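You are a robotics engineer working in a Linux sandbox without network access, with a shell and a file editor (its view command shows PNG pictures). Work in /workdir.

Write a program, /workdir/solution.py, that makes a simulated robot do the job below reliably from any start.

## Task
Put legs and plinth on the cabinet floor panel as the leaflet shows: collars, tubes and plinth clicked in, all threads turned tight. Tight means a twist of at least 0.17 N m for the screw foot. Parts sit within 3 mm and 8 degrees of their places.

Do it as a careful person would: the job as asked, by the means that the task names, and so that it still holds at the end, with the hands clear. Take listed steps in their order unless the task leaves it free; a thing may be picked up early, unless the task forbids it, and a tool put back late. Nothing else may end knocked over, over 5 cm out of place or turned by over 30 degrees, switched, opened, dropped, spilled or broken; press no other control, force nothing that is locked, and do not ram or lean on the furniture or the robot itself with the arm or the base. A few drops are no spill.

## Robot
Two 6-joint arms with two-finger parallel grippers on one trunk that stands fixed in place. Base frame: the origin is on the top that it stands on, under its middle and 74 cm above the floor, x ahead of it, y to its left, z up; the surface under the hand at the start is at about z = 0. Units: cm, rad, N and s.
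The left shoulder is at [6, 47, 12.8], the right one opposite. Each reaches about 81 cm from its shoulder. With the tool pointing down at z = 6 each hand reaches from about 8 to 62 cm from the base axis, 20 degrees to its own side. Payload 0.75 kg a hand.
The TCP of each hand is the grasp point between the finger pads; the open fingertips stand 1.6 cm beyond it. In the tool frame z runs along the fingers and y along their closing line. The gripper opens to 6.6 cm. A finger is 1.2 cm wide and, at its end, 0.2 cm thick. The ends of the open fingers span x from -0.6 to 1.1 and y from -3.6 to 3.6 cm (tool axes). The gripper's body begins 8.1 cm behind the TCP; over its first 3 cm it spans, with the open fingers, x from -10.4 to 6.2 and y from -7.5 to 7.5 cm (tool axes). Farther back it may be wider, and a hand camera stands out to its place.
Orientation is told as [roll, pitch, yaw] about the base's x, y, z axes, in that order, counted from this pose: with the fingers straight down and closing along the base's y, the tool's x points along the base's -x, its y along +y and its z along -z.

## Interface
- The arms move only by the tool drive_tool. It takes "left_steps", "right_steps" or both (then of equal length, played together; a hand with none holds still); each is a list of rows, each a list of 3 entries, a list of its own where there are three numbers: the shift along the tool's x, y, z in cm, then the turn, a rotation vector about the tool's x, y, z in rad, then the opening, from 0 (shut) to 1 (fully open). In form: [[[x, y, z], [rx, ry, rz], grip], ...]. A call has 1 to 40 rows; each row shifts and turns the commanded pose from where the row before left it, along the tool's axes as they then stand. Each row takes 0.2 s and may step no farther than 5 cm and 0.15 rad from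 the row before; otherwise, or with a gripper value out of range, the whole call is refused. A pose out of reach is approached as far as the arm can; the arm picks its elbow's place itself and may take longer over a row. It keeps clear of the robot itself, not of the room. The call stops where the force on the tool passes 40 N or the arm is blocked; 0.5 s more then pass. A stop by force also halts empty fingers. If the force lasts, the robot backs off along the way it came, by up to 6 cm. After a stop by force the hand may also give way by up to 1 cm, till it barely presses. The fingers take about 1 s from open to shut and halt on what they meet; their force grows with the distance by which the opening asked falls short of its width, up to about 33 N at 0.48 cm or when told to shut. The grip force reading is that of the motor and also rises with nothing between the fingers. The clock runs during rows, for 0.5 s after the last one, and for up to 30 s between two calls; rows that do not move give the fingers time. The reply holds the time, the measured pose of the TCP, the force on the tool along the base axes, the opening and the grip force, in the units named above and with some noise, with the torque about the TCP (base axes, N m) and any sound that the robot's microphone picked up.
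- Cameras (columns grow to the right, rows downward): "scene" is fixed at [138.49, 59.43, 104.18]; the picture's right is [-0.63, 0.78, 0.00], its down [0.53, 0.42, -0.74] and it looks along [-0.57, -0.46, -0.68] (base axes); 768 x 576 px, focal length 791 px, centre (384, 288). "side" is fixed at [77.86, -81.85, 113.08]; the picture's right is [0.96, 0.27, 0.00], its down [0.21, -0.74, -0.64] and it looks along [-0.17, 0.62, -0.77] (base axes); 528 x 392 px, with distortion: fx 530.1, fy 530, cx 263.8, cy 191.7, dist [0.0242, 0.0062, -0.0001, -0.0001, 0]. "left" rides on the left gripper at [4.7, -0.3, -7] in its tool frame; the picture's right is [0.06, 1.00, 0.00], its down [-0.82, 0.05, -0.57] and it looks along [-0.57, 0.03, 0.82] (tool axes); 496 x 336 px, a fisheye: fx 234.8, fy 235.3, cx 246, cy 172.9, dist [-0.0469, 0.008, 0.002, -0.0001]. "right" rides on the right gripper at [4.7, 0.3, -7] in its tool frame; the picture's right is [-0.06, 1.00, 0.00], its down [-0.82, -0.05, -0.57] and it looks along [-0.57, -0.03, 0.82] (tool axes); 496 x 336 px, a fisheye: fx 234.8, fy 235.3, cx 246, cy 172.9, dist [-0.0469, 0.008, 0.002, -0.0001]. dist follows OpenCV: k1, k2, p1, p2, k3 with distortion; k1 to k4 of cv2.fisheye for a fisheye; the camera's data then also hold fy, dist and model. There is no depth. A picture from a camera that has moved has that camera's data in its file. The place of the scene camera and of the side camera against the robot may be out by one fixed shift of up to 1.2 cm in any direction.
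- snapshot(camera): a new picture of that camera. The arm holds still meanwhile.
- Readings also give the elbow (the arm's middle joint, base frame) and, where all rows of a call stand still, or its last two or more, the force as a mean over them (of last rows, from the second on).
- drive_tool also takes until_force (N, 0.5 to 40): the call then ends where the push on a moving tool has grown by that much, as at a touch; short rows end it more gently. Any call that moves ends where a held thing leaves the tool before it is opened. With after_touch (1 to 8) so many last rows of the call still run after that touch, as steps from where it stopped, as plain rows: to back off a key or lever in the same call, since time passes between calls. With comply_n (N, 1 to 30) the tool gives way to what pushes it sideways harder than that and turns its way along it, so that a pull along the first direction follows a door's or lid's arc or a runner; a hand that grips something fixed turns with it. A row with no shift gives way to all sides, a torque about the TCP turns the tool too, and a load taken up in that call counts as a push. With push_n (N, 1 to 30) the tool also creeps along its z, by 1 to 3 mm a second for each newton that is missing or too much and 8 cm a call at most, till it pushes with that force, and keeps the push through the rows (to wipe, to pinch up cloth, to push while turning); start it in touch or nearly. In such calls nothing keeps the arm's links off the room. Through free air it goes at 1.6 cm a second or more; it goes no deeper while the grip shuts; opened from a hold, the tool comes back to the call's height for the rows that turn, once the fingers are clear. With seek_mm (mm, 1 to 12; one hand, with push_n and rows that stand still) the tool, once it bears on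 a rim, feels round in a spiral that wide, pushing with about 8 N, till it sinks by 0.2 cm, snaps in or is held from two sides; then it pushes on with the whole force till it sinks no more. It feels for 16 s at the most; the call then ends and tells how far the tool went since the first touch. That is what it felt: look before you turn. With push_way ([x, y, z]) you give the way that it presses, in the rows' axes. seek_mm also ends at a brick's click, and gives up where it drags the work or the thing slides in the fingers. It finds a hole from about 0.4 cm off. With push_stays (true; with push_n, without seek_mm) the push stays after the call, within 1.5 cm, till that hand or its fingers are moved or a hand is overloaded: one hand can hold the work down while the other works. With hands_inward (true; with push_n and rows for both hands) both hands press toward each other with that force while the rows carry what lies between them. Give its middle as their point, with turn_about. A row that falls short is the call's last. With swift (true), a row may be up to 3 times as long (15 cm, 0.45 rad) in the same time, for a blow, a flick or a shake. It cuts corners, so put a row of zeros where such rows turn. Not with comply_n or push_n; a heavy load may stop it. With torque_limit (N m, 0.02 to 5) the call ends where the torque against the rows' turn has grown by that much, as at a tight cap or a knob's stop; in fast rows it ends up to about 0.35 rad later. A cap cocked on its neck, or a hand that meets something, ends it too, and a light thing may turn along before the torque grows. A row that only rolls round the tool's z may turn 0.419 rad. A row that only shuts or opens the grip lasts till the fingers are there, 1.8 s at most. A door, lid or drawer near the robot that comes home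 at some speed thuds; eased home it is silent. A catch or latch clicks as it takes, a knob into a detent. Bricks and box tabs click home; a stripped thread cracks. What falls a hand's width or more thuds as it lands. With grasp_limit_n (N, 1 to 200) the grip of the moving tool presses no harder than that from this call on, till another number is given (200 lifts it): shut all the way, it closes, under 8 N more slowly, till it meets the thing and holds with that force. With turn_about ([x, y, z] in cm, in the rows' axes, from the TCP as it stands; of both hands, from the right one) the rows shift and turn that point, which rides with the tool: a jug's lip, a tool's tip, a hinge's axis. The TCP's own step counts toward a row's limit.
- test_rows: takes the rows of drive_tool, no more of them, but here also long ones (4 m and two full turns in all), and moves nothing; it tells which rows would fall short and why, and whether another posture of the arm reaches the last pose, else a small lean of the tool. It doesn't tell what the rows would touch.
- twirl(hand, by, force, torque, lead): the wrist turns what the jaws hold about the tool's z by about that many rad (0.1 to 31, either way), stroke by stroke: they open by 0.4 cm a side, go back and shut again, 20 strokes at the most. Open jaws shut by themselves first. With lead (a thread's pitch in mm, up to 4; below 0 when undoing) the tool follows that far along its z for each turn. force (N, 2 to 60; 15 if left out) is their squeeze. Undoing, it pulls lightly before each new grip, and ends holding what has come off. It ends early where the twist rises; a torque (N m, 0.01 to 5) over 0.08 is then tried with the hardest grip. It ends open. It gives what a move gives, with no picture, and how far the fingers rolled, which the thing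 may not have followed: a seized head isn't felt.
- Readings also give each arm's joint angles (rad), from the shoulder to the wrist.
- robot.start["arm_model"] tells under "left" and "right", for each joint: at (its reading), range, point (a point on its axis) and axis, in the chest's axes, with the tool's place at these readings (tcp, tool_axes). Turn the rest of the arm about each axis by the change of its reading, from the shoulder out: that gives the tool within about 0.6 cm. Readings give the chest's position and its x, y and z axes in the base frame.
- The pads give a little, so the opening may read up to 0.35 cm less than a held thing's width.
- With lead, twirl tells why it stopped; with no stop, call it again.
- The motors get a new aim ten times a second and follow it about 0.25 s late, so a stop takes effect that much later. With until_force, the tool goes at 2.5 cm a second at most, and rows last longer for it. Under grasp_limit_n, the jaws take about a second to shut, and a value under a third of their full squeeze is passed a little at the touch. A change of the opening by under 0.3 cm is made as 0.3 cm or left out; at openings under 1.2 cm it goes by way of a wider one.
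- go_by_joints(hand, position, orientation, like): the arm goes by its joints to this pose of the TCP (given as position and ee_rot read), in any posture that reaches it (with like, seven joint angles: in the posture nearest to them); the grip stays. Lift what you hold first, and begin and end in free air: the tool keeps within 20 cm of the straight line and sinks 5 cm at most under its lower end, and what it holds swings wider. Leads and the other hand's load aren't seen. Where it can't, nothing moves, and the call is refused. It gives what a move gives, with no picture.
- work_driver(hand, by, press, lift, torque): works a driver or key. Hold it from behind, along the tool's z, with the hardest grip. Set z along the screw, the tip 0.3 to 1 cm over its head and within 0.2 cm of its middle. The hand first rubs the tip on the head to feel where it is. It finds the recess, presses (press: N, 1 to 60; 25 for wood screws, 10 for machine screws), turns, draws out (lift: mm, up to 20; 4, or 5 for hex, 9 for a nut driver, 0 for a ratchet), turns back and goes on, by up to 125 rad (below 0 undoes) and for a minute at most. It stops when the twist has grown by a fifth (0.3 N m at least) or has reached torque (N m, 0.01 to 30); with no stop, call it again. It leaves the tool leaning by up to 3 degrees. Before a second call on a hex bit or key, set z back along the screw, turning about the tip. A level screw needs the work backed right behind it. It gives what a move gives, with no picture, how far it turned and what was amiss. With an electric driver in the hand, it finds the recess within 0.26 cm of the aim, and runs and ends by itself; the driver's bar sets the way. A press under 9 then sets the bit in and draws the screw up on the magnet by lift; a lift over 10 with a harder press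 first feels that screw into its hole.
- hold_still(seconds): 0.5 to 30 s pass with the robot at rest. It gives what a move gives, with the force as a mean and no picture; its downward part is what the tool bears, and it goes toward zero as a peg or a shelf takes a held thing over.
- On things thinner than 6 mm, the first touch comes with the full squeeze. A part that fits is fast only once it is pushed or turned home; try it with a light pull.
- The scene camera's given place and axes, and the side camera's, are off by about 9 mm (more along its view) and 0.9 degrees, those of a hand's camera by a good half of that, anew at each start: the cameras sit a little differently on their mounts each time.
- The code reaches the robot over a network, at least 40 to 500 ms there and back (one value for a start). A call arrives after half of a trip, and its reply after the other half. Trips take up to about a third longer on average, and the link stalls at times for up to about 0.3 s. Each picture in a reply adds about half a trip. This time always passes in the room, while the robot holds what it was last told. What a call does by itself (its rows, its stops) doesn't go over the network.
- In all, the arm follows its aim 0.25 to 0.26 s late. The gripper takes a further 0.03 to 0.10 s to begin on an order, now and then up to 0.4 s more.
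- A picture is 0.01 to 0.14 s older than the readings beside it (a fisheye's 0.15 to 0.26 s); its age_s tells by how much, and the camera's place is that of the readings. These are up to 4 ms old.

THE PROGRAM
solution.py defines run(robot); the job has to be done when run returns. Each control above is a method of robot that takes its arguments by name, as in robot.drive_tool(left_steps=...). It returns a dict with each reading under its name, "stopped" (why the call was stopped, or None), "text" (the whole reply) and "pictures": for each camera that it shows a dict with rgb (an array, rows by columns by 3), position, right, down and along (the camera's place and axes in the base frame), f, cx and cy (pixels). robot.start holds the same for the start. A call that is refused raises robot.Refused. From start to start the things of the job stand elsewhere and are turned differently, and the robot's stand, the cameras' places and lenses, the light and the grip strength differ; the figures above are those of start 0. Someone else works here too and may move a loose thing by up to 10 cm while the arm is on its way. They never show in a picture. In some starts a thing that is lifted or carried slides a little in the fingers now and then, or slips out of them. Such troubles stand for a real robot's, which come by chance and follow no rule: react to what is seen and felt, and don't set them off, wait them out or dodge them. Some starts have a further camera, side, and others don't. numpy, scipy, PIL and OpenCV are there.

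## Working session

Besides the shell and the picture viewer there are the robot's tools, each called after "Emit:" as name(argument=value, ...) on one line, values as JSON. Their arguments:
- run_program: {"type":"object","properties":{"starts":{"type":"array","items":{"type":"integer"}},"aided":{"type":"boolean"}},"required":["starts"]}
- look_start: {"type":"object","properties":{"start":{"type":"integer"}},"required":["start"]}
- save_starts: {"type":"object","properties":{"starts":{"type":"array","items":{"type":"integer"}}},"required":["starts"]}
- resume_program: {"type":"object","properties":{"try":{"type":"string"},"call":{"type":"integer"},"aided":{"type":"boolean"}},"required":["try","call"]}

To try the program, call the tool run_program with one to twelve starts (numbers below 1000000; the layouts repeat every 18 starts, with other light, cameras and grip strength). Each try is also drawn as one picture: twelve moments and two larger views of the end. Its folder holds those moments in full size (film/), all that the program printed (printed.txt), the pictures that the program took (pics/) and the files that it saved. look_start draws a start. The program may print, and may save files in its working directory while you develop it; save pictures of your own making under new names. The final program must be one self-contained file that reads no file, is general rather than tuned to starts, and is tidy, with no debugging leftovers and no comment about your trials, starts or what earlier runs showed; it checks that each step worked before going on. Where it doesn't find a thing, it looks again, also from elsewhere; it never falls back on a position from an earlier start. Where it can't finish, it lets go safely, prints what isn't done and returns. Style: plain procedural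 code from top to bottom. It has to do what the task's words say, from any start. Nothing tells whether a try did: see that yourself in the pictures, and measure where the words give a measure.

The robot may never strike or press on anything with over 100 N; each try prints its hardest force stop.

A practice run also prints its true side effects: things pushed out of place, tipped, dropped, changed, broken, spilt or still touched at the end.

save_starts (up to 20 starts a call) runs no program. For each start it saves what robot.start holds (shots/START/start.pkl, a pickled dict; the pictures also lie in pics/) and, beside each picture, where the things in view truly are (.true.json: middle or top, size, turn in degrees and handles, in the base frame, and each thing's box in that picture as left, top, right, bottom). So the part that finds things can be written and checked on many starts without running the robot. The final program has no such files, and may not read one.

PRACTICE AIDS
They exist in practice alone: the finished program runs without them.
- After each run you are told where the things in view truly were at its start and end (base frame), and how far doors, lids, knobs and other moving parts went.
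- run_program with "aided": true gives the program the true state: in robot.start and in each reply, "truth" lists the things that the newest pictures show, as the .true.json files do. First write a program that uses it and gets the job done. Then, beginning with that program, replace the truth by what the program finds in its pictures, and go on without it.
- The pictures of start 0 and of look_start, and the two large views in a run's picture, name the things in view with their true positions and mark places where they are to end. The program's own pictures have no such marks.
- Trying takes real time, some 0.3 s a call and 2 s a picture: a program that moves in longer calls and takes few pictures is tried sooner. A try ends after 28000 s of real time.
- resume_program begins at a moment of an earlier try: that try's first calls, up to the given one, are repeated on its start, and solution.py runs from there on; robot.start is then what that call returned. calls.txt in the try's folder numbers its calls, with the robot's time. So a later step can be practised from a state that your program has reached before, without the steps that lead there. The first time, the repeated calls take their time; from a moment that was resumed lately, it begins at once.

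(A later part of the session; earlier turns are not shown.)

```bash
cd /workdir/dev; cat p5_arm.py p6_move.py
```

```text
# ---------------------------------------------------------------- knowing where a hand really is

class Setback(Exception):
    """A step went otherwise than planned."""


HANDS = ("left", "right")
FULL_WIDTH = 6.6
# What is unknown of an arm: its joints' offsets, a nudge of its base and a nudge of its tool.
ARM_SPREAD = np.r_[0.015, 0.025, 0.04, 0.06, 0.06, 0.06, 2.0, 2.0, 1.5, 0.008, 0.008, 0.02, [0.3] * 3, [0.015] * 3]


def corrected_model(model, errors):
    base = nudged(pose(model["points"][1]), errors[6:12]) @ pose(-model["points"][1])
    return {"at": model["at"] - errors[:6], "range": model["range"], "points": put(base, model["points"]),
            "axes": model["axes"] @ base[:3, :3].T, "tool": base @ model["tool"] @ pose(errors[12:15], rot(errors[15:]))}


def new_arm(start, hand):
    model = arm_from_model(start["arm_model"][hand], frame(start["chest position"], start["chest axes"]))
    q = inverse(model, read_pose(start, hand), read_joints(start, hand))[0]
    mount = inv(read_pose(start, hand)) @ camera_pose(start["pictures"][hand])
    return {"hand": hand, "model": model, "real": model, "errors": np.zeros(18), "doubt": np.diag(ARM_SPREAD ** 2),
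            "q": q, "aim": q, "q_seen": q, "told_mount": mount, "mount": mount, "width": start[hand + "_width"],
            "grip": 1.0, "held": None, "in_hand": None, "as_taken": None, "way": np.zeros(6), "in_step": False, "parked": False,
            "gain": 1.0, "way_back": None}


def tool_pose(arm):
    return forward(arm["real"], arm["q"])[0]


def note(job, reply):
    """Take over the readings of a reply."""
    for arm in job["arms"].values():
        arm["q"] = inverse(arm["model"], read_pose(reply, arm["hand"]), read_joints(reply, arm["hand"]))[0]
        arm["width"] = reply[arm["hand"] + "_width"]
        if arm["held"] is not None:
            arm["held"]["T"] = tool_pose(arm) @ arm["in_hand"]
    job["snaps"] += sum(line.startswith("heard") and ("snap" in line or "click" in line) for line in reply["text"].split("\n"))
    return reply


def camera_slopes(arm):
    C = tool_pose(arm) @ arm["mount"]
    return np.stack([gap(forward(corrected_model(arm["model"], arm["errors"] + 1e-4 * e), arm["q"])[0] @ arm["mount"], C) * 1e4
                     for e in np.eye(18)], 1)


def snapshot(job, camera):
    return picture(job["robot"].snapshot(camera=camera)["pictures"][camera])


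def look(job, arm):
    """Take a picture with the hand's camera and fit the hand's pose, the panel and the loose parts to it.

    Returns the view: the picture, its camera's pose and all that it may show."""
    pic = snapshot(job, arm["hand"])
    arm["q"] = inverse(arm["model"], camera_pose(pic) @ inv(arm["told_mount"]), arm["q"])[0]
    moved = min(1.0, np.linalg.norm(arm["q"] - arm["q_seen"]))
    arm["doubt"][12:, 12:] += covariance(0.05, 0.002) * (moved + 0.05)
    arm["q_seen"] = arm["q"]
    H = camera_slopes(arm)
    spread = H @ arm["doubt"] @ H.T + covariance(0.02, 0.001)
    guess = tool_pose(arm) @ arm["mount"]
    if arm["held"] is not None:
        arm["held"]["T"] = tool_pose(arm) @ arm["in_hand"]
    things = job["things"] + fingers(tool_pose(arm), arm["width"])
    used = [k for k, t in enumerate(job["things"]) if not t.get("held")]
    C, reaches, least_share = guess, (8, 5, 3, 2, 2), 0.19
    if np.trace(spread[3:, 3:]) > 0.015 ** 2:
        C, reaches, least_share = align_roughly(pic, guess, things, spread), (12, 8, 5, 3, 2, 2), 0.33
        things = job["things"] + fingers(C @ inv(arm["mount"]), arm["width"])
    judge_light(pic, C, things, arm["gain"])
    free = {k: things[k]["spread"] for k in used if "spread" in things[k] and "hole" not in things[k]}
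    C, after, seen = fit(pic, C, things, spread, free, used, reaches)
    trace("look", arm, pic, C, things, seen, gap(C, guess))
    if share(seen) < least_share:
        arm["doubt"] += np.diag(ARM_SPREAD ** 2) / 4
        raise Setback(f"the {arm['hand']} hand's picture does not match the kit")
    for j, k in enumerate(free):
        things[k]["spread"] = after[6 + 6 * j:12 + 6 * j, 6 + 6 * j:12 + 6 * j] + level(0.03, 1e-4 if things[k]["kind"] in ROUND else 0.003)
    for t, counts in zip(things, seen):
        t["seen"] = counts
    gain = arm["doubt"] @ H.T @ np.linalg.inv(spread)
    arm["errors"] = arm["errors"] + gain @ gap(C, guess)
    arm["doubt"] = arm["doubt"] - gain @ (spread - after[:6, :6]) @ gain.T
    arm["real"], arm["gain"] = corrected_model(arm["model"], arm["errors"]), pic["gain"]
    return pic, C, job["things"] + fingers(C @ inv(arm["mount"]), arm["width"])


def look_from_afar(job, camera):
    """Take a picture with a fixed camera and fit that camera's pose and the panel's to it. Returns the view."""
    pic, things = snapshot(job, camera), list(job["things"])
    judge_light(pic, camera_pose(pic), things)
    used = [k for k, t in enumerate(things) if not t.get("held")]
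    C, _, seen = fit(pic, camera_pose(pic), things, covariance(2, 0.025), {0: job["panel"]["spread"]}, used, (24, 16, 12, 8, 5, 3, 2, 2))
    trace("look", None, pic, C, things, seen, gap(C, camera_pose(pic)))
    judge_light(pic, C, things)
    return pic, C, things


def shows(view, part):
    """Whether a view shows the part where it is believed to be: most of its outline, or for a black part its whole body."""
    pic, C, things = view
    trace("shows", None, part["kind"], part["seen"])
    if part["kind"] not in ROUND:
        return part["seen"][1] >= (0.3 if part["kind"] == "clip" else 0.15) * part["seen"][0] - 2
    if part["seen"][1] > max(6, 0.5 * part["seen"][0]):
        return True
    uv = project(pic, put(inv(C) @ part["T"], outline(part, C[:3, 3])[:, :3]))
    uv = np.stack(np.meshgrid(*np.linspace(uv.min(0), uv.max(0), 40).T), -1)
    own = (render(pic, C, things, uv)[2] == next(k for k, t in enumerate(things) if t is part)) & in_picture(pic, uv)
    own = cv2.erode(own.astype(np.uint8), np.ones((3, 3))) > 0
    dark = sample(pic["image"], uv).mean(2)[own] < 72 * pic["gain"].mean()
    trace("fill", None, part["kind"], part["seen"], own.sum(), dark.sum())
    return len(dark) > 100 and dark.mean() > 0.8


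def refit(view, part, spread, reaches=(20, 14, 9, 6, 4, 3, 2, 2)):
    """Fit one part's pose to a view. Returns the covariance of that pose."""
    pic, C, things = view
    before = part["T"]
    k = next(k for k, t in enumerate(things) if t is part)
    _, after, seen = fit(pic, C, things, covariance(1e-3, 1e-4), {k: spread}, [k], reaches)
    part["seen"] = seen[k]
    trace("refit", None, pic, C, things, seen, gap(part["T"], before))
    return after[6:, 6:]


def slide_spread(tool, part):
    """The covariance of a held part's pose: it may slide between the pads and pivot about them, and a clip may turn."""
    T = part["T"]
    lever = T[:3, 3] - (tool @ PAD)[:3, 3]
    ways = [np.r_[tool[:3, i] * s, 0, 0, 0] for i, s in enumerate((0.2, 0.04, 0.2))]
    ways += [np.r_[np.cross(tool[:3, i], lever), tool[:3, i]] * s for i, s in enumerate((0.006, 0.06, 0.006))]
    ways += [np.r_[0, 0, 0, T[:3, 2]] * 0.04 * (part["kind"] == "clip")]
    return np.array(ways).T @ np.array(ways)


def centred(kind, in_hand):
    """A part's pose in the hand after the fingers have drawn it to their middle and set it square to them."""
    if kind == "plinth":
        turn = np.cross(in_hand[:3, 0], np.array([0, np.sign(in_hand[1, 0]), 0]))
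    else:
        turn = np.cross(in_hand[:3, 2], [0, -in_hand[1, 2], 0])
    at = put(in_hand, GRIP_AT[kind])
    return pose(at * [1, 0, 1], rot(turn)) @ pose(-at) @ in_hand


def look_at_held(job, arm):
    """Look, and measure how the held part sits in the fingers."""
    part = arm["held"]
    view = look(job, arm)
    tool = view[1] @ inv(arm["mount"])
    part["T"] = tool @ arm["as_taken"]
    spread = refit(view, part, slide_spread(tool, part))
    if part["kind"] == "plinth":
        refit(look_from_afar(job, "scene"), part, spread + covariance(0.01, 1e-4), (5, 3, 2, 2))
    arm["in_hand"] = inv(tool) @ part["T"]
# ---------------------------------------------------------------- moving soft joints

SHOULDER = np.eye(6)[1]
STIFFNESS = np.array([105.0, 260.0, 330.0, 38.0, 100.0, 5.0])


def rows_through(arm, aims, rest=0, pace=1.0):
    """The rows that take the commanded pose through the given joint angles, with `rest` still rows at the end."""
    rows, T = [], forward(arm["model"], arm["aim"])[0]
    for aim in aims:
        start = arm["aim"]
        rates = np.array([forward(arm["model"], q)[1] @ (aim - start) for q in np.linspace(start, aim, 5)])
        shift, turn = np.linalg.norm(rates.reshape(-1, 2, 3), axis=2).max(0)
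        n = int(max(shift / 3.2, turn / 0.11, np.abs(aim - start).max() / 0.11) / pace) + 1
        for i in range(1, n + 1):
            before, T = T, forward(arm["model"], start + (aim - start) * i / n)[0]
            step = inv(before) @ T
            rows.append([step[:3, 3].tolist(), rotvec(step[:3, :3]).tolist(), arm["grip"]])
        arm["aim"] = aim
    return rows + [[[0, 0, 0], [0, 0, 0], arm["grip"]]] * rest


def play(job, arm, rows, **options):
    for i in range(0, len(rows), 40):
        reply = note(job, job["robot"].drive_tool(**{arm["hand"] + "_steps": rows[i:i + 40]}, **options))
        trace("drive", arm, reply)
        if reply["stopped"]:
            arm["aim"], arm["in_step"] = arm["q"], False
            break
    return reply


def drive(job, arm, aims, rest=0, pace=1.0, **options):
    return play(job, arm, rows_through(arm, aims, rest, pace), **options)


def get_in_step(job, arm):
    """Command a whole pose once, so that the program knows exactly where the rows' steps begin."""
    T = forward(arm["model"], arm["aim"])[0]
    note(job, job["robot"].go_by_joints(hand=arm["hand"], position=T[:3, 3].tolist(), like=np.insert(arm["aim"], 2, 0).tolist(),
                                        orientation=Rotation.from_matrix(T[:3, :3] @ TOOL_DOWN).as_euler("xyz").tolist()))
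    arm["in_step"] = True


def set_grip(job, arm, width, rest=1, **options):
    arm["grip"] = float(np.clip(width / FULL_WIDTH, 0, 1))
    return drive(job, arm, [], rest, **options)


def slack(arm, q):
    """How far each joint's aim must lie from q to bear the arm's weight, and how far beyond that to overcome friction."""
    T = forward(arm["model"], q)[0]
    wrist = T[:3, 3] - 16 * T[:3, 2] - arm["model"]["points"][1]
    r = np.hypot(wrist[0], wrist[1])
    return (-np.array([0, 0.007 + 0.0004 * r, 0.006 + 0.00012 * r, 0, -0.002, 0]),
            np.array([0.002, 0.009 + 0.00027 * r, 0.008, 0.003, 0.004, 0.003]))


def leading_aims(arm, qs):
    """The aims for going from the first of the given joint angles through the others, each leading by the joint's friction."""
    aims = []
    for before, q in zip(qs, qs[1:]):
        weight, friction = slack(arm, q)
        arm["way"] = np.where(np.abs(q - before) > 0.002, np.sign(q - before), arm["way"])
        aims.append(q + weight + arm["way"] * friction)
    return aims


def follow(job, arm, qs, rest=0):
    return drive(job, arm, leading_aims(arm, [arm["q"]] + qs), rest)


def solve(arm, T, near=None):
    q, short = inverse(arm["real"], T, arm["q"] if near is None else near)
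    if not short < 1.5:
        raise Setback(f"the {arm['hand']} arm does not reach {T[:3, 3].round(1)}")
    return q


def line_to(arm, T, step=1.0):
    """Joint angles along the straight line from the tool's pose to T."""
    now, q, qs = tool_pose(arm), arm["q"], []
    d = gap(T, now)
    n = int(max(np.linalg.norm(d[:3]) / step, np.linalg.norm(d[3:]) / 0.1)) + 1
    for i in range(1, n + 1):
        q = solve(arm, nudged(now, d * i / n), q)
        qs.append(q)
    return qs


def slopes_at(arm, q, in_hand):
    """The pose of a frame that rides with the tool, and its Jacobian."""
    T, J = forward(arm["real"], q)
    P = T @ in_hand
    return P, np.vstack([J[:3] + np.cross(J[3:].T, P[:3, 3] - T[:3, 3]).T, J[3:]])


def lowered_to(arm, in_hand, height):
    """The joint angles at which the shoulder alone has brought a frame in the hand to a height."""
    q = arm["q"]
    for _ in range(3):
        P, J = slopes_at(arm, q, in_hand)
        q = q + SHOULDER * (height - P[2, 3]) / J[2, 1]
    return q


def trim(job, arm, in_hand, goal, allowed, landing=False, tries=5):
    """Bring a frame in the hand to its goal by small moves, made as far as may be by the joints that stick least.

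    With `landing` it is only lined up, so that lowering the shoulder will bring it there. Returns what is left of the way."""
    for attempt in range(tries + 1):
        P, J = slopes_at(arm, lowered_to(arm, in_hand, goal[2, 3]) if landing else arm["q"], in_hand)
        e = gap(goal, P)
        trace("trim", arm, e)
        if np.abs(e / allowed).max() < 1 or attempt == tries:
            return e
        A, moving = J / allowed[:, None], np.ones(6, bool)
        for j, least in ((1, 0 if landing else 0.012), (0, 0.003), (2, 0.004), (3, 0.0015), (4, 0.0015), (5, 0.003), (5, 0)):
            step = np.linalg.solve((A * moving).T @ (A * moving) + np.diag([2e4, 3e3, 3e3, 500, 500, 500]), (A * moving).T @ (e / allowed))
            moving[j] &= abs(step[j]) >= least
        if landing:
            step[1] = 0
        way = np.where(step != 0, np.sign(step), arm["way"])
        way[1] = np.sign(step[1])
        aim = arm["aim"] + step + (way - arm["way"]) * slack(arm, arm["q"])[1]
        arm["way"] = way
        drive(job, arm, [aim], 1)


def bear_down(job, arm, q, point, force, rest=1):
    """Aim so that the hand, held at q, presses straight down on a point with about that force."""
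    T, J = forward(arm["real"], q)
    torque = -force * (J[2] + J[3:].T @ np.cross(point - T[:3, 3], UP)) / 100
    weight, friction = slack(arm, q)
    arm["way"] = SHOULDER * (force > 0)
    return drive(job, arm, [q + weight + arm["way"] * friction + torque / STIFFNESS], rest, 0.5)


def approach(azimuth, tilt):
    """The tool's axes when it points down and, by `tilt`, toward `azimuth`, with the fingers closing level."""
    return Rotation.from_euler("ZY", np.stack(np.broadcast_arrays(azimuth, -tilt), -1)).as_matrix() @ TOOL_DOWN


def bearing(arm, p):
    d = np.asarray(p)[:2] - arm["real"]["points"][1][:2]
    return np.arctan2(d[1], d[0])


def to_wrist(arm, T):
    """The way from the shoulder to the wrist with the tool at T."""
    wrist = put(inv(arm["real"]["tool"]), arm["real"]["points"][4])
    return T[..., :3, :3] @ wrist + T[..., :3, 3] - arm["real"]["points"][1]


def stretch(arm, T):
    return np.linalg.norm(to_wrist(arm, T), axis=-1)


def posture(arm, T):
    """With the tool at T: the level direction in which the arm reaches out, and the slopes of its upper arm and forearm."""
    w = to_wrist(arm, T)
    links = np.linalg.norm(np.diff(arm["real"]["points"][[1, 2, 4]], axis=0), axis=1).sum()
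    slope, fold = np.arcsin(unit(w)[..., 2]), np.arccos(np.minimum(stretch(arm, T) / links, 1))
    return unit(w * [1, 1, 0]), slope + fold, slope - fold


def elbow_clearance(job, arm, T):
    """How far the upper arm's outer end stays from the leaflet's room with the tool at T."""
    out, slope, _ = posture(arm, T)
    along = out * np.cos(slope)[..., None] + UP * np.sin(slope)[..., None]
    return np.min([distance(job["kept_clear"], arm["real"]["points"][1] + r * along) for r in (24, 30)], 0)


def wrist_bend(arm, T):
    """How far the wrist stays from straight, where it could not turn freely, while the tool comes down to T."""
    (out, _, slope), z = posture(arm, T), T[..., :3, 2]
    pitch = (z * out).sum(-1) * np.sin(slope) - z[..., 2] * np.cos(slope)
    return np.hypot(np.cross(out, z)[..., 2], np.maximum(pitch, 0)) * (pitch > -0.2)


def held_points(arm):
    if arm["held"] is None:
        return np.zeros((0, 3))
    return put(arm["in_hand"], outline(arm["held"], np.array([0, 0, 1e3]))[::4, :3])


def obstacles(job, *but):
    return [t for t in job["things"] if not t.get("held") and not any(t is b for b in but)] + job["kept_clear"]


def clearances(job, arm, poses):
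    """How far the hand and its load stay from everything at each of the tool's poses."""
    points = np.vstack([hand_points(max(arm["width"], arm["grip"] * FULL_WIDTH)), held_points(arm)])
    return distance(obstacles(job), np.array([put(T, points) for T in poses])).min(1)


def path_clearance(job, arm, qs):
    steps = [qs[0]] + [a + (b - a) * f for a, b in zip(qs, qs[1:])
                       for f in np.linspace(0, 1, int(np.abs(b - a).max() / 0.05) + 2)[1:]]
    return clearances(job, arm, [forward(arm["real"], q)[0] for q in steps]).min()


def travel(job, arm, T, rest=1, margin=2.5):
    """Go to T by the joints, raising the arm on the way as far as is needed to stay clear, and come down at the end."""
    if not arm["in_step"]:
        get_in_step(job, arm)
    start, goal = arm["q"], solve(arm, T, np.array([bearing(arm, T[:3, 3]), 0.5, 1.2, 0, 1.2, 0]))
    margin = min(margin, path_clearance(job, arm, [start]) - 0.3, path_clearance(job, arm, [goal]) - 0.3)
    for lift in np.arange(0.05, 0.5, 0.05):
        qs = [start - (lift - 0.05) * SHOULDER, goal - lift * SHOULDER, goal][int(lift < 0.06):]
        if path_clearance(job, arm, [start] + qs) > margin:
            break
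    return follow(job, arm, qs, rest)
```

```bash
cd /workdir/dev; cat p7_plan.py p8_steps.py
```

```text
# ---------------------------------------------------------------- choosing how to hold a part

PAD = pose([0.3, 0, 0.8])
GRIP_AT = {"collar": [0, 0, 2.9], "tube": [0, 0, 4.2], "foot": [0, 0, 3.6], "clip": [0, 0, 1.15], "plinth": [-2.2, 0, 5.3]}
GRIP_WIDTH = {"collar": 4.26, "tube": 3.33, "foot": 5.1, "clip": 4.48, "plinth": 1.2}
ROUND = ("collar", "tube", "foot")
# Over the panel's face: where a part's origin meets its seat, and where it ends.
MOUTH = {"collar": 0.0, "tube": 2.36, "clip": 8.54, "foot": 8.54, "plinth": 3.96}
HOME = {"collar": -1.0, "tube": 0.4, "clip": 2.36, "foot": 5.9, "plinth": 2.7}
SOCKET = np.array([-3.4, 0, 0])
TILTS = np.arange(0, 1.01, 0.1)
AZIMUTHS = np.radians(np.arange(0, 360, 7.5))
FULL_STRETCH = 59.6
# What one more carry weighs against an awkward grip.
DETOUR = 1.8


def opening(kind):
    return min(FULL_WIDTH, GRIP_WIDTH[kind] + 1.8)


def grasp_poses(kind, where, azimuths, tilts):
    azimuths, tilts = np.broadcast_arrays(azimuths, tilts)
    T = np.tile(pose(put(where, GRIP_AT[kind])), (azimuths.size, 1, 1))
    T[:, :3, :3] = approach(yaw_of(where) + azimuths.ravel(), tilts.ravel())
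    return (T @ inv(PAD)).reshape(azimuths.shape + (4, 4))


def least_distance(things, T, points):
    return distance(things, points @ T[:, :3, :3].transpose(0, 2, 1) + T[:, None, :3, 3]).min(1)


def hand_clearance(things, T, width):
    """For tool poses: how far the fingers' blades stay from what stands about, and the rest of the hand from everything."""
    near = [t for t in things if distance([t], T[:, :3, 3]).min() < 16]
    blades = np.vstack([BLADE_POINTS + [0, width / 2, 0], BLADE_POINTS * [1, -1, 1] - [0, width / 2, 0]])
    standing = [t for t in near if t["kind"] not in ("panel", "board") and distance([t], T[:1, :3, 3])[0] < 8]
    return np.minimum(least_distance(standing, T, blades), least_distance(near, T, hand_points(width, False)))


def grasp_costs(job, arm, part, where, rise=3.0, without=()):
    """How awkward it is to hold a part at a pose, by azimuth from its own x axis and by tilt; the hand must also rise."""
    kind, p = part["kind"], where[:3, 3]
    T = grasp_poses(kind, where, AZIMUTHS[:, None], TILTS)
    spare = FULL_STRETCH - np.maximum(stretch(arm, T), stretch(arm, T + pose(rise * UP) - np.eye(4)))
    swing, bent = wrap(yaw_of(where) + AZIMUTHS[:, None] - bearing(arm, p)), wrist_bend(arm, T)
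    elbow = elbow_clearance(job, arm, T)
    ok = (spare > 0) & (np.abs(swing) < 1.25) & (bent > 0.22) & (elbow > 2.5)
    if kind == "plinth":
        ok &= np.abs(np.cos(AZIMUTHS[:, None])) < 0.01
    cost = np.full(spare.shape, np.inf)
    if ok.any():
        things = [t for t in obstacles(job, part, *without) if "hole" not in t or np.linalg.norm(t["T"][:2, 3] - p[:2]) > 1]
        clear = hand_clearance(things, T[ok], opening(kind))
        if kind == "clip":
            lug = {"kind": "lug", "T": where, "shape": part["shape"][1:]}
            clear = np.minimum(clear, 2 * hand_clearance([lug], T[ok], GRIP_WIDTH[kind]) + 0.6)
        if kind == "plinth":
            clear = np.minimum(clear, least_distance([thing(kind, where)], T[ok], BODY_POINTS))
        cost[ok] = np.where(clear > 0.3, 1.5 * np.maximum(2.0 - clear, 0) ** 2 + 0.25 * np.maximum(3.0 - spare[ok], 0) ** 2, np.inf)
    return cost + 0.5 * swing ** 2 + 0.6 * (TILTS - 0.25) ** 2 + 15 * np.maximum(0.45 - bent, 0) ** 2 + 0.2 * np.maximum(4 - elbow, 0) ** 2


def both_hands(job, part, where, **options):
    return np.array([grasp_costs(job, job["arms"][hand], part, where, **options) for hand in HANDS])


def by_grip(kind, costs):
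    """Costs by what stays the same during a carry: the hand, the tilt and, unless the part is round, the azimuth."""
    return costs.min(-2, keepdims=True) if kind in ROUND else costs


def cheapest_carry(job, part, here, goal, there):
    """The best way to take a part to a pose, given the costs of holding it where it is and there."""
    total = here + by_grip(part["kind"], there)
    h, i, k = np.unravel_index(total.argmin(), total.shape)
    j = there[h, :, k].argmin() if part["kind"] in ROUND else i
    return {"arm": job["arms"][HANDS[h]], "part": part, "goal": goal, "cost": total.min(),
            "tilt": TILTS[k], "from": AZIMUTHS[i], "to": AZIMUTHS[j]}


def loose_parts(job, kind=None):
    return [t for t in job["things"] if t["kind"] in GRIP_AT and kind in (None, t["kind"]) and "hole" not in t]


def free_spots(job, part, points):
    """The poses, at those of the points, where a part can stand apart from the others."""
    P = footing(job, points)
    others = [dict(t, shape=t["shape"][3:]) if t is job["board"] else t for t in obstacles(job, part, job["panel"])]
    free = np.min([distance(others, P + h * UP) for h in (0.5, 3.5)], 0) > 4.5
    return [pose(p, part["T"][:3, :3]) for p in P[free]]


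def spots_on_panel(job, part):
    points = np.array([(x, y, 0) for x in np.arange(-7.5, 6, 2.0) for y in np.arange(-9, 6.1, 2.0)])
    return free_spots(job, part, put(job["panel"]["T"], points[np.linalg.norm(points[:, None] - HOLES, axis=2).min(1) > 5]))


def spots_aside(job, part):
    """Free poses on the mat beside the panel, and on the table beside the board."""
    points = [(x, side * y, 0) for x in np.arange(-16, 9, 4.0) for y in (26, 31, 36.5, 44.5) for side in (-1, 1)]
    return free_spots(job, part, put(job["board"]["T"], points))


def relays(job, part, at_goal):
    """Stops on the panel where a part can change hands or be gripped anew, each with its costs up to the goal."""
    stops = []
    for spot in spots_on_panel(job, part):
        at_spot = both_hands(job, part, spot)
        for steps in [0] if part["kind"] in ROUND else range(len(AZIMUTHS)):
            costs = np.roll(at_spot, -steps, 1)
            stops.append((nudged(spot, np.r_[0, 0, 0, UP * steps * AZIMUTHS[1]]), costs + DETOUR + (costs + by_grip(part["kind"], at_goal)).min()))
    return stops


def plan_clearing(job, parts, onward, to_beat):
    """The carry that takes a neighbour out of the way of one of the parts, if that brings the whole cost under `to_beat`."""
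    options = []
    for count in (1, 2):
        for part in parts:
            near = [t for t in loose_parts(job) if t["kind"] in KIT and t is not part and not apart(t["T"][:3, 3], [part], 14)]
            for others in itertools.combinations(near, count):
                after = (both_hands(job, part, part["T"], without=others) + onward).min() + count * DETOUR
                if after < to_beat:
                    costs = [both_hands(job, other, other["T"]).min() for other in others]
                    options.append((after + min(costs), part, others, others[np.argmin(costs)]))
        if np.isfinite(min([to_beat] + [option[0] for option in options])):
            break
    cost, part, others, other = min(options, key=lambda option: option[0], default=(np.inf, None, None, None))
    if not cost < to_beat:
        return None
    source, here, carries = other["T"], both_hands(job, other, other["T"]), []
    for spot in spots_aside(job, other):
        there = both_hands(job, other, spot)
        carry = cheapest_carry(job, other, here, spot, there)
        if carry["cost"] < to_beat:
            other["T"] = spot
            carry["cost"] += (both_hands(job, part, part["T"], without=[t for t in others if t is not other]) + onward).min()
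            carry["cost"] += 0.3 * sum(min((both_hands(job, t, t["T"]) + onward).min(), 8) for t in parts if t is not part)
            carry["cost"] += 0.3 * np.minimum(there.min((0, 1))[::3], 3).sum()
            other["T"] = source
            carries.append(carry)
    return min((carry for carry in carries if np.isfinite(carry["cost"])), key=lambda carry: carry["cost"], default=None)


def next_carry(job, parts, goal):
    """The next carry on the way of one of the parts to the goal: there, to a stop on the panel, or of a neighbour."""
    if not parts:
        raise Setback("a part is not to be found")
    kind = parts[0]["kind"]
    at_goal = both_hands(job, parts[0], goal, rise=MOUTH[kind] - HOME[kind] + 1)
    heres = [both_hands(job, part, part["T"]) for part in parts]
    stops = [(goal, at_goal)]
    if (np.array(heres) + by_grip(kind, at_goal)).min() > DETOUR and kind != "plinth":
        stops += relays(job, parts[0], at_goal)
    carry = min((cheapest_carry(job, part, here, *stop) for part, here in zip(parts, heres) for stop in stops), key=lambda c: c["cost"])
    onward = np.min([by_grip(kind, costs) for _, costs in stops], 0)
    if carry["cost"] > onward.min() + DETOUR:
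        carry = plan_clearing(job, parts, onward, carry["cost"]) or carry
    if not np.isfinite(carry["cost"]):
        raise Setback(f"no hand can take a {kind} to its place")
    return dict(carry, last=carry["goal"] is goal)

# ---------------------------------------------------------------- taking and setting down

# Where a part is tried on its seat in turn: away from the shoulder, and across.
PECKS = 0.22 * np.array([(0, 0, 0), (-1, 0, 0), (1, 0, 0), (0, 1, 0), (0, -1, 0), (0, 0, 0), (-1.8, 0, 0), (-1, 1, 0), (-1, -1, 0), (1, 1, 0), (1, -1, 0)])


def above(arm, T, height):
    """T raised by a height, and drawn toward the shoulder as far as the arm's reach asks for."""
    T = shifted(T, height * UP)
    a = bearing(arm, T[:3, 3])
    return shifted(T, -max(0, stretch(arm, T) - FULL_STRETCH) * 1.1 * np.array([np.cos(a), np.sin(a), 0]))


def rise(job, arm, height):
    """Lift the hand straight up, as nearly as the arm can."""
    qs = [arm["q"]]
    for h in np.linspace(0, max(height, 0.5), int(max(height, 0.5)) + 2)[1:]:
        qs.append(inverse(arm["real"], above(arm, tool_pose(arm), h), qs[-1])[0])
    follow(job, arm, qs[1:])


def lift_clear(job, arm):
    """Lift the hand straight up till it and its load are well clear of everything."""
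    heights = np.arange(3, 14)
    clear = clearances(job, arm, [above(arm, tool_pose(arm), h) for h in heights])
    rise(job, arm, heights[np.argmax(clear >= min(3, clear.max()))])


def park(job, arm):
    p = arm["model"]["points"][1] * [1, 0.78, 0] + [35, 0, 24]
    travel(job, arm, pose(p, approach(bearing(arm, p), 0)), 0)
    arm["parked"] = True


def make_way(job, arm):
    for other in job["arms"].values():
        if other is not arm and not other["parked"]:
            park(job, other)
    arm["parked"] = False


def look_for(job, arm, part):
    if not shows(look(job, arm), part):
        raise Setback(f"a {part['kind']} is not where it was seen")


def grips(arm, kind):
    return abs(arm["width"] - GRIP_WIDTH[kind] + 0.1) < 0.4


def check_hold(arm):
    if arm["width"] < 0.6:
        raise Setback(f"a {arm['held']['kind']} has slipped out of the {arm['hand']} hand")


def take(job, carry):
    """Come down on a part with open fingers, grip it and lift it."""
    arm, part, azimuth, tilt = carry["arm"], carry["part"], carry["from"], carry["tilt"]
    kind = part["kind"]
    make_way(job, arm)
    arm["grip"] = opening(kind) / FULL_WIDTH
    travel(job, arm, above(arm, grasp_poses(kind, part["T"], azimuth, tilt), 6))
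    look_for(job, arm, part)
    for height in (3, 0):
        follow(job, arm, line_to(arm, above(arm, grasp_poses(kind, part["T"], azimuth, tilt), height)), 1)
        look_for(job, arm, part)
    trim(job, arm, PAD, grasp_poses(kind, part["T"], azimuth, tilt) @ PAD, np.array([0.2, 0.2, 0.2, 0.025, 0.025, 0.04]))
    set_grip(job, arm, 0, 1, grasp_limit_n=200)
    if not grips(arm, kind):
        raise Setback(f"the {arm['hand']} hand has no proper hold of a {kind}")
    arm["held"], arm["in_hand"], part["held"] = part, centred(kind, inv(tool_pose(arm)) @ part["T"]), True
    arm["as_taken"], arm["way_back"] = arm["in_hand"], dict(carry, goal=part["T"], to=azimuth)
    trace("took", arm, kind, arm["width"], part["seen"], arm["in_hand"][:3, 3])
    lift_clear(job, arm)
    check_hold(arm)


def let_go(job, arm):
    part = arm["held"]
    bear_down(job, arm, arm["q"], part["T"][:3, 3], 0, 0)
    arm["held"], part["held"] = None, False
    set_grip(job, arm, opening(part["kind"]))


def turned_to_suit(carry, goal):
    """The goal of a round part turned about its axis, so that the hand gets there from the planned side."""
    if carry["part"]["kind"] not in ROUND:
        return goal
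    along = inv(carry["arm"]["in_hand"])[:3, 1]
    return pose(goal[:3, 3], rot(UP * (yaw_of(goal) + carry["to"] + np.pi / 2 - np.arctan2(along[1], along[0]))))


def bring_over(job, carry, goal, height):
    """Bring the held part to a height over a pose."""
    arm = carry["arm"]
    travel(job, arm, above(arm, turned_to_suit(carry, goal) @ inv(arm["in_hand"]), height))
    check_hold(arm)


def land(job, arm, goal, allowed, depth):
    """Line the held part up over a pose and lower it by the shoulder, to a depth under it if nothing is in the way."""
    follow(job, arm, line_to(arm, shifted(goal @ inv(arm["in_hand"]), 0.8 * UP)), 1)
    trim(job, arm, arm["in_hand"], goal, allowed, True)
    weight, friction = slack(arm, arm["q"])
    aim = arm["aim"].copy()
    aim[1] = (lowered_to(arm, arm["in_hand"], goal[2, 3] - depth) + weight + friction)[1] + 0.005
    arm["way"][1] = 1
    drive(job, arm, [aim], 1, 0.2)
    trace("landed", arm, arm["held"]["kind"], gap(arm["held"]["T"], goal))
    check_hold(arm)


def set_down(job, carry):
    """Stand the held part on a free spot."""
    arm, part = carry["arm"], carry["part"]
    bring_over(job, carry, carry["goal"], 3)
    look_at_held(job, arm)
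    goal = turned_to_suit(carry, carry["goal"])
    land(job, arm, goal, np.array([0.4, 0.4, 0.4, 0.025, 0.025, 0.05]), 0.3)
    for _ in range(2):
        if part["T"][2, 3] > goal[2, 3] + 0.2:
            drive(job, arm, [arm["aim"] + 0.01 * SHOULDER], 2)
    let_go(job, arm)
    part["T"] = pose(np.r_[part["T"][:2, 3], goal[2, 3]], rot(UP * yaw_of(part["T"])))
    part["spread"] = level(0.3, 1e-3 if part["kind"] in ROUND else 0.04)
    lift_clear(job, arm)


# ---------------------------------------------------------------- putting parts in their seats

def seat(job, kind, hole, height=None):
    """Where a part belongs, or that pose at another height over the panel."""
    panel = job["panel"]["T"]
    height = HOME[kind] if height is None else height
    if kind != "plinth":
        return panel @ pose(HOLES[hole] + height * UP)
    a, b = (put(inv(panel) @ part_in(job, "clip", h)["T"], SOCKET) for h in (0, 2))
    return panel @ pose(np.r_[(a + b)[:2] / 2, height], rot(UP * np.arctan2(a[0] - b[0], b[1] - a[1])))


def part_in(job, kind, hole):
    return next((t for t in job["things"] if t["kind"] == kind and t.get("hole") == hole), None)


def unsettle_panel(job):
    job["panel"]["spread"] = job["panel"]["spread"] + level(0.25, 0.015)


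def press_home(job, arm, goal, clicks):
    """Press the held part down harder and harder, till the job's count of clicks has passed `clicks`.

    The elbow's aim is eased so that the force that is read stays upright."""
    hand = arm["hand"]
    reply = bear_down(job, arm, solve(arm, goal @ inv(arm["in_hand"])), goal[:3, 3], 4, 2)
    out = np.array([np.cos(bearing(arm, goal[:3, 3])), np.sin(bearing(arm, goal[:3, 3])), 0])
    for force in (9, 14, 19, 23, 26, 29, 31, 33, 35, 36, 37, 37, 37):
        if job["snaps"] > clicks or reply["stopped"]:
            break
        read = np.array(reply[hand + "_mean force"])
        trace("press", arm, gap(arm["held"]["T"], goal)[:3], read)
        J = slopes_at(arm, arm["q"], arm["in_hand"])[1]
        torque = -J[2] * np.clip(force - read[2], -3, 7) + 0.7 * (out @ J[:3]) * (read @ out) * [0, 1, 1, 0, 0, 0]
        reply = drive(job, arm, [arm["aim"] + torque / 100 / STIFFNESS], 3)
    trace("pressed", arm, job["snaps"] - clicks, gap(arm["held"]["T"], goal)[:3], reply.get(hand + "_mean force"))


def put_in(job, carry, hole):
    """Lead the held part into its seat, peck by peck, and take it as far down as it goes."""
    arm, part = carry["arm"], carry["part"]
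    kind = part["kind"]
    allowed = np.array([0.08, 0.08, 0.08, 0.02, 0.02, 0.1 if kind in ROUND else 0.015])
    if kind == "plinth":
        allowed[3:] = 0.01, 0.02, 0.004
    clicks = job["snaps"]
    for n, peck in enumerate(PECKS):
        bring_over(job, carry, seat(job, kind, hole, MOUTH[kind]), 2 if n else 3)
        if peck.any():
            look(job, arm)
        else:
            look_at_held(job, arm)
        trace("checkpoint", arm, job, f"{kind}{hole}_{n}", carry)
        entry = turned_to_suit(carry, seat(job, kind, hole, MOUTH[kind]))
        land(job, arm, shifted(entry, rot(UP * bearing(arm, entry[:3, 3])) @ peck), allowed, 0.6)
        unsettle_panel(job)
        for _ in range(2):
            if part["T"][2, 3] > entry[2, 3] - 0.45:
                reply = drive(job, arm, [arm["aim"] - 0.04 * slopes_at(arm, arm["q"], arm["in_hand"])[1][2] / STIFFNESS], 2)
                trace("pushed", arm, gap(part["T"], entry), reply[arm["hand"] + "_ft_force"])
        if part["T"][2, 3] < entry[2, 3] - 0.42:
            goal = turned_to_suit(carry, seat(job, kind, hole, HOME[kind] + THREAD * (kind == "foot")))
            follow(job, arm, line_to(arm, goal @ inv(arm["in_hand"]), 0.5), 1)
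            trace("lowered", arm, gap(part["T"], goal))
            if kind in ("clip", "foot"):
                bear_down(job, arm, solve(arm, goal @ inv(arm["in_hand"])), goal[:3, 3], 2)
                trace("lowered", arm, gap(part["T"], goal))
                if part["T"][2, 3] < goal[2, 3] + 0.35:
                    return goal
            else:
                press_home(job, arm, goal, clicks)
                bear_down(job, arm, arm["q"], goal[:3, 3], 0)
        if job["snaps"] > clicks and kind not in ("clip", "foot"):
            return turned_to_suit(carry, seat(job, kind, hole))
        bear_down(job, arm, arm["q"], entry[:3, 3], 0, 0)
        rise(job, arm, entry[2, 3] + 1.5 - part["T"][2, 3])
    raise Setback(f"a {kind} does not go into its seat")


def straighten_clip(job, arm, hole):
    """Turn the held clip on its tube till its lug points at the plinth's edge."""
    clip = arm["held"]
    for _ in range(3):
        look_at_held(job, arm)
        off = wrap(yaw_of(job["panel"]["T"]) - yaw_of(clip["T"]))
        trace("clip off", arm, np.degrees(off), gap(clip["T"], seat(job, "clip", hole)))
        if abs(off) < 0.012:
            break
        trim(job, arm, arm["in_hand"], nudged(clip["T"], np.r_[0, 0, 0, UP * off]), np.array([0.1, 0.1, 0.1, 0.02, 0.02, 0.006]), tries=3)


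def fit_part(job, kind, hole):
    """Bring a loose part of a kind to a hole's leg, by as many carries as it takes, and leave it in its seat."""
    for _ in range(6):
        carry = next_carry(job, loose_parts(job, kind), seat(job, kind, hole))
        arm, part = carry["arm"], carry["part"]
        trace("carry", arm, carry)
        take(job, carry)
        if not carry["last"]:
            set_down(job, carry)
            continue
        goal = put_in(job, carry, hole)
        if kind == "clip":
            straighten_clip(job, arm, hole)
        let_go(job, arm)
        part["T"], part["hole"] = pose(seat(job, kind, hole)[:3, 3] * [1, 1, 0] + goal[2, 3] * UP, rot(UP * yaw_of(part["T"]))), hole
        if kind == "clip":
            refit(look(job, arm), part, covariance([0.03, 0.03, 0.1], [1e-3, 1e-3, 0.05]))
            trace("clip is", arm, gap(part["T"], seat(job, "clip", hole)))
        return lift_clear(job, arm)
    raise Setback(f"a {kind} does not get to its place")
```

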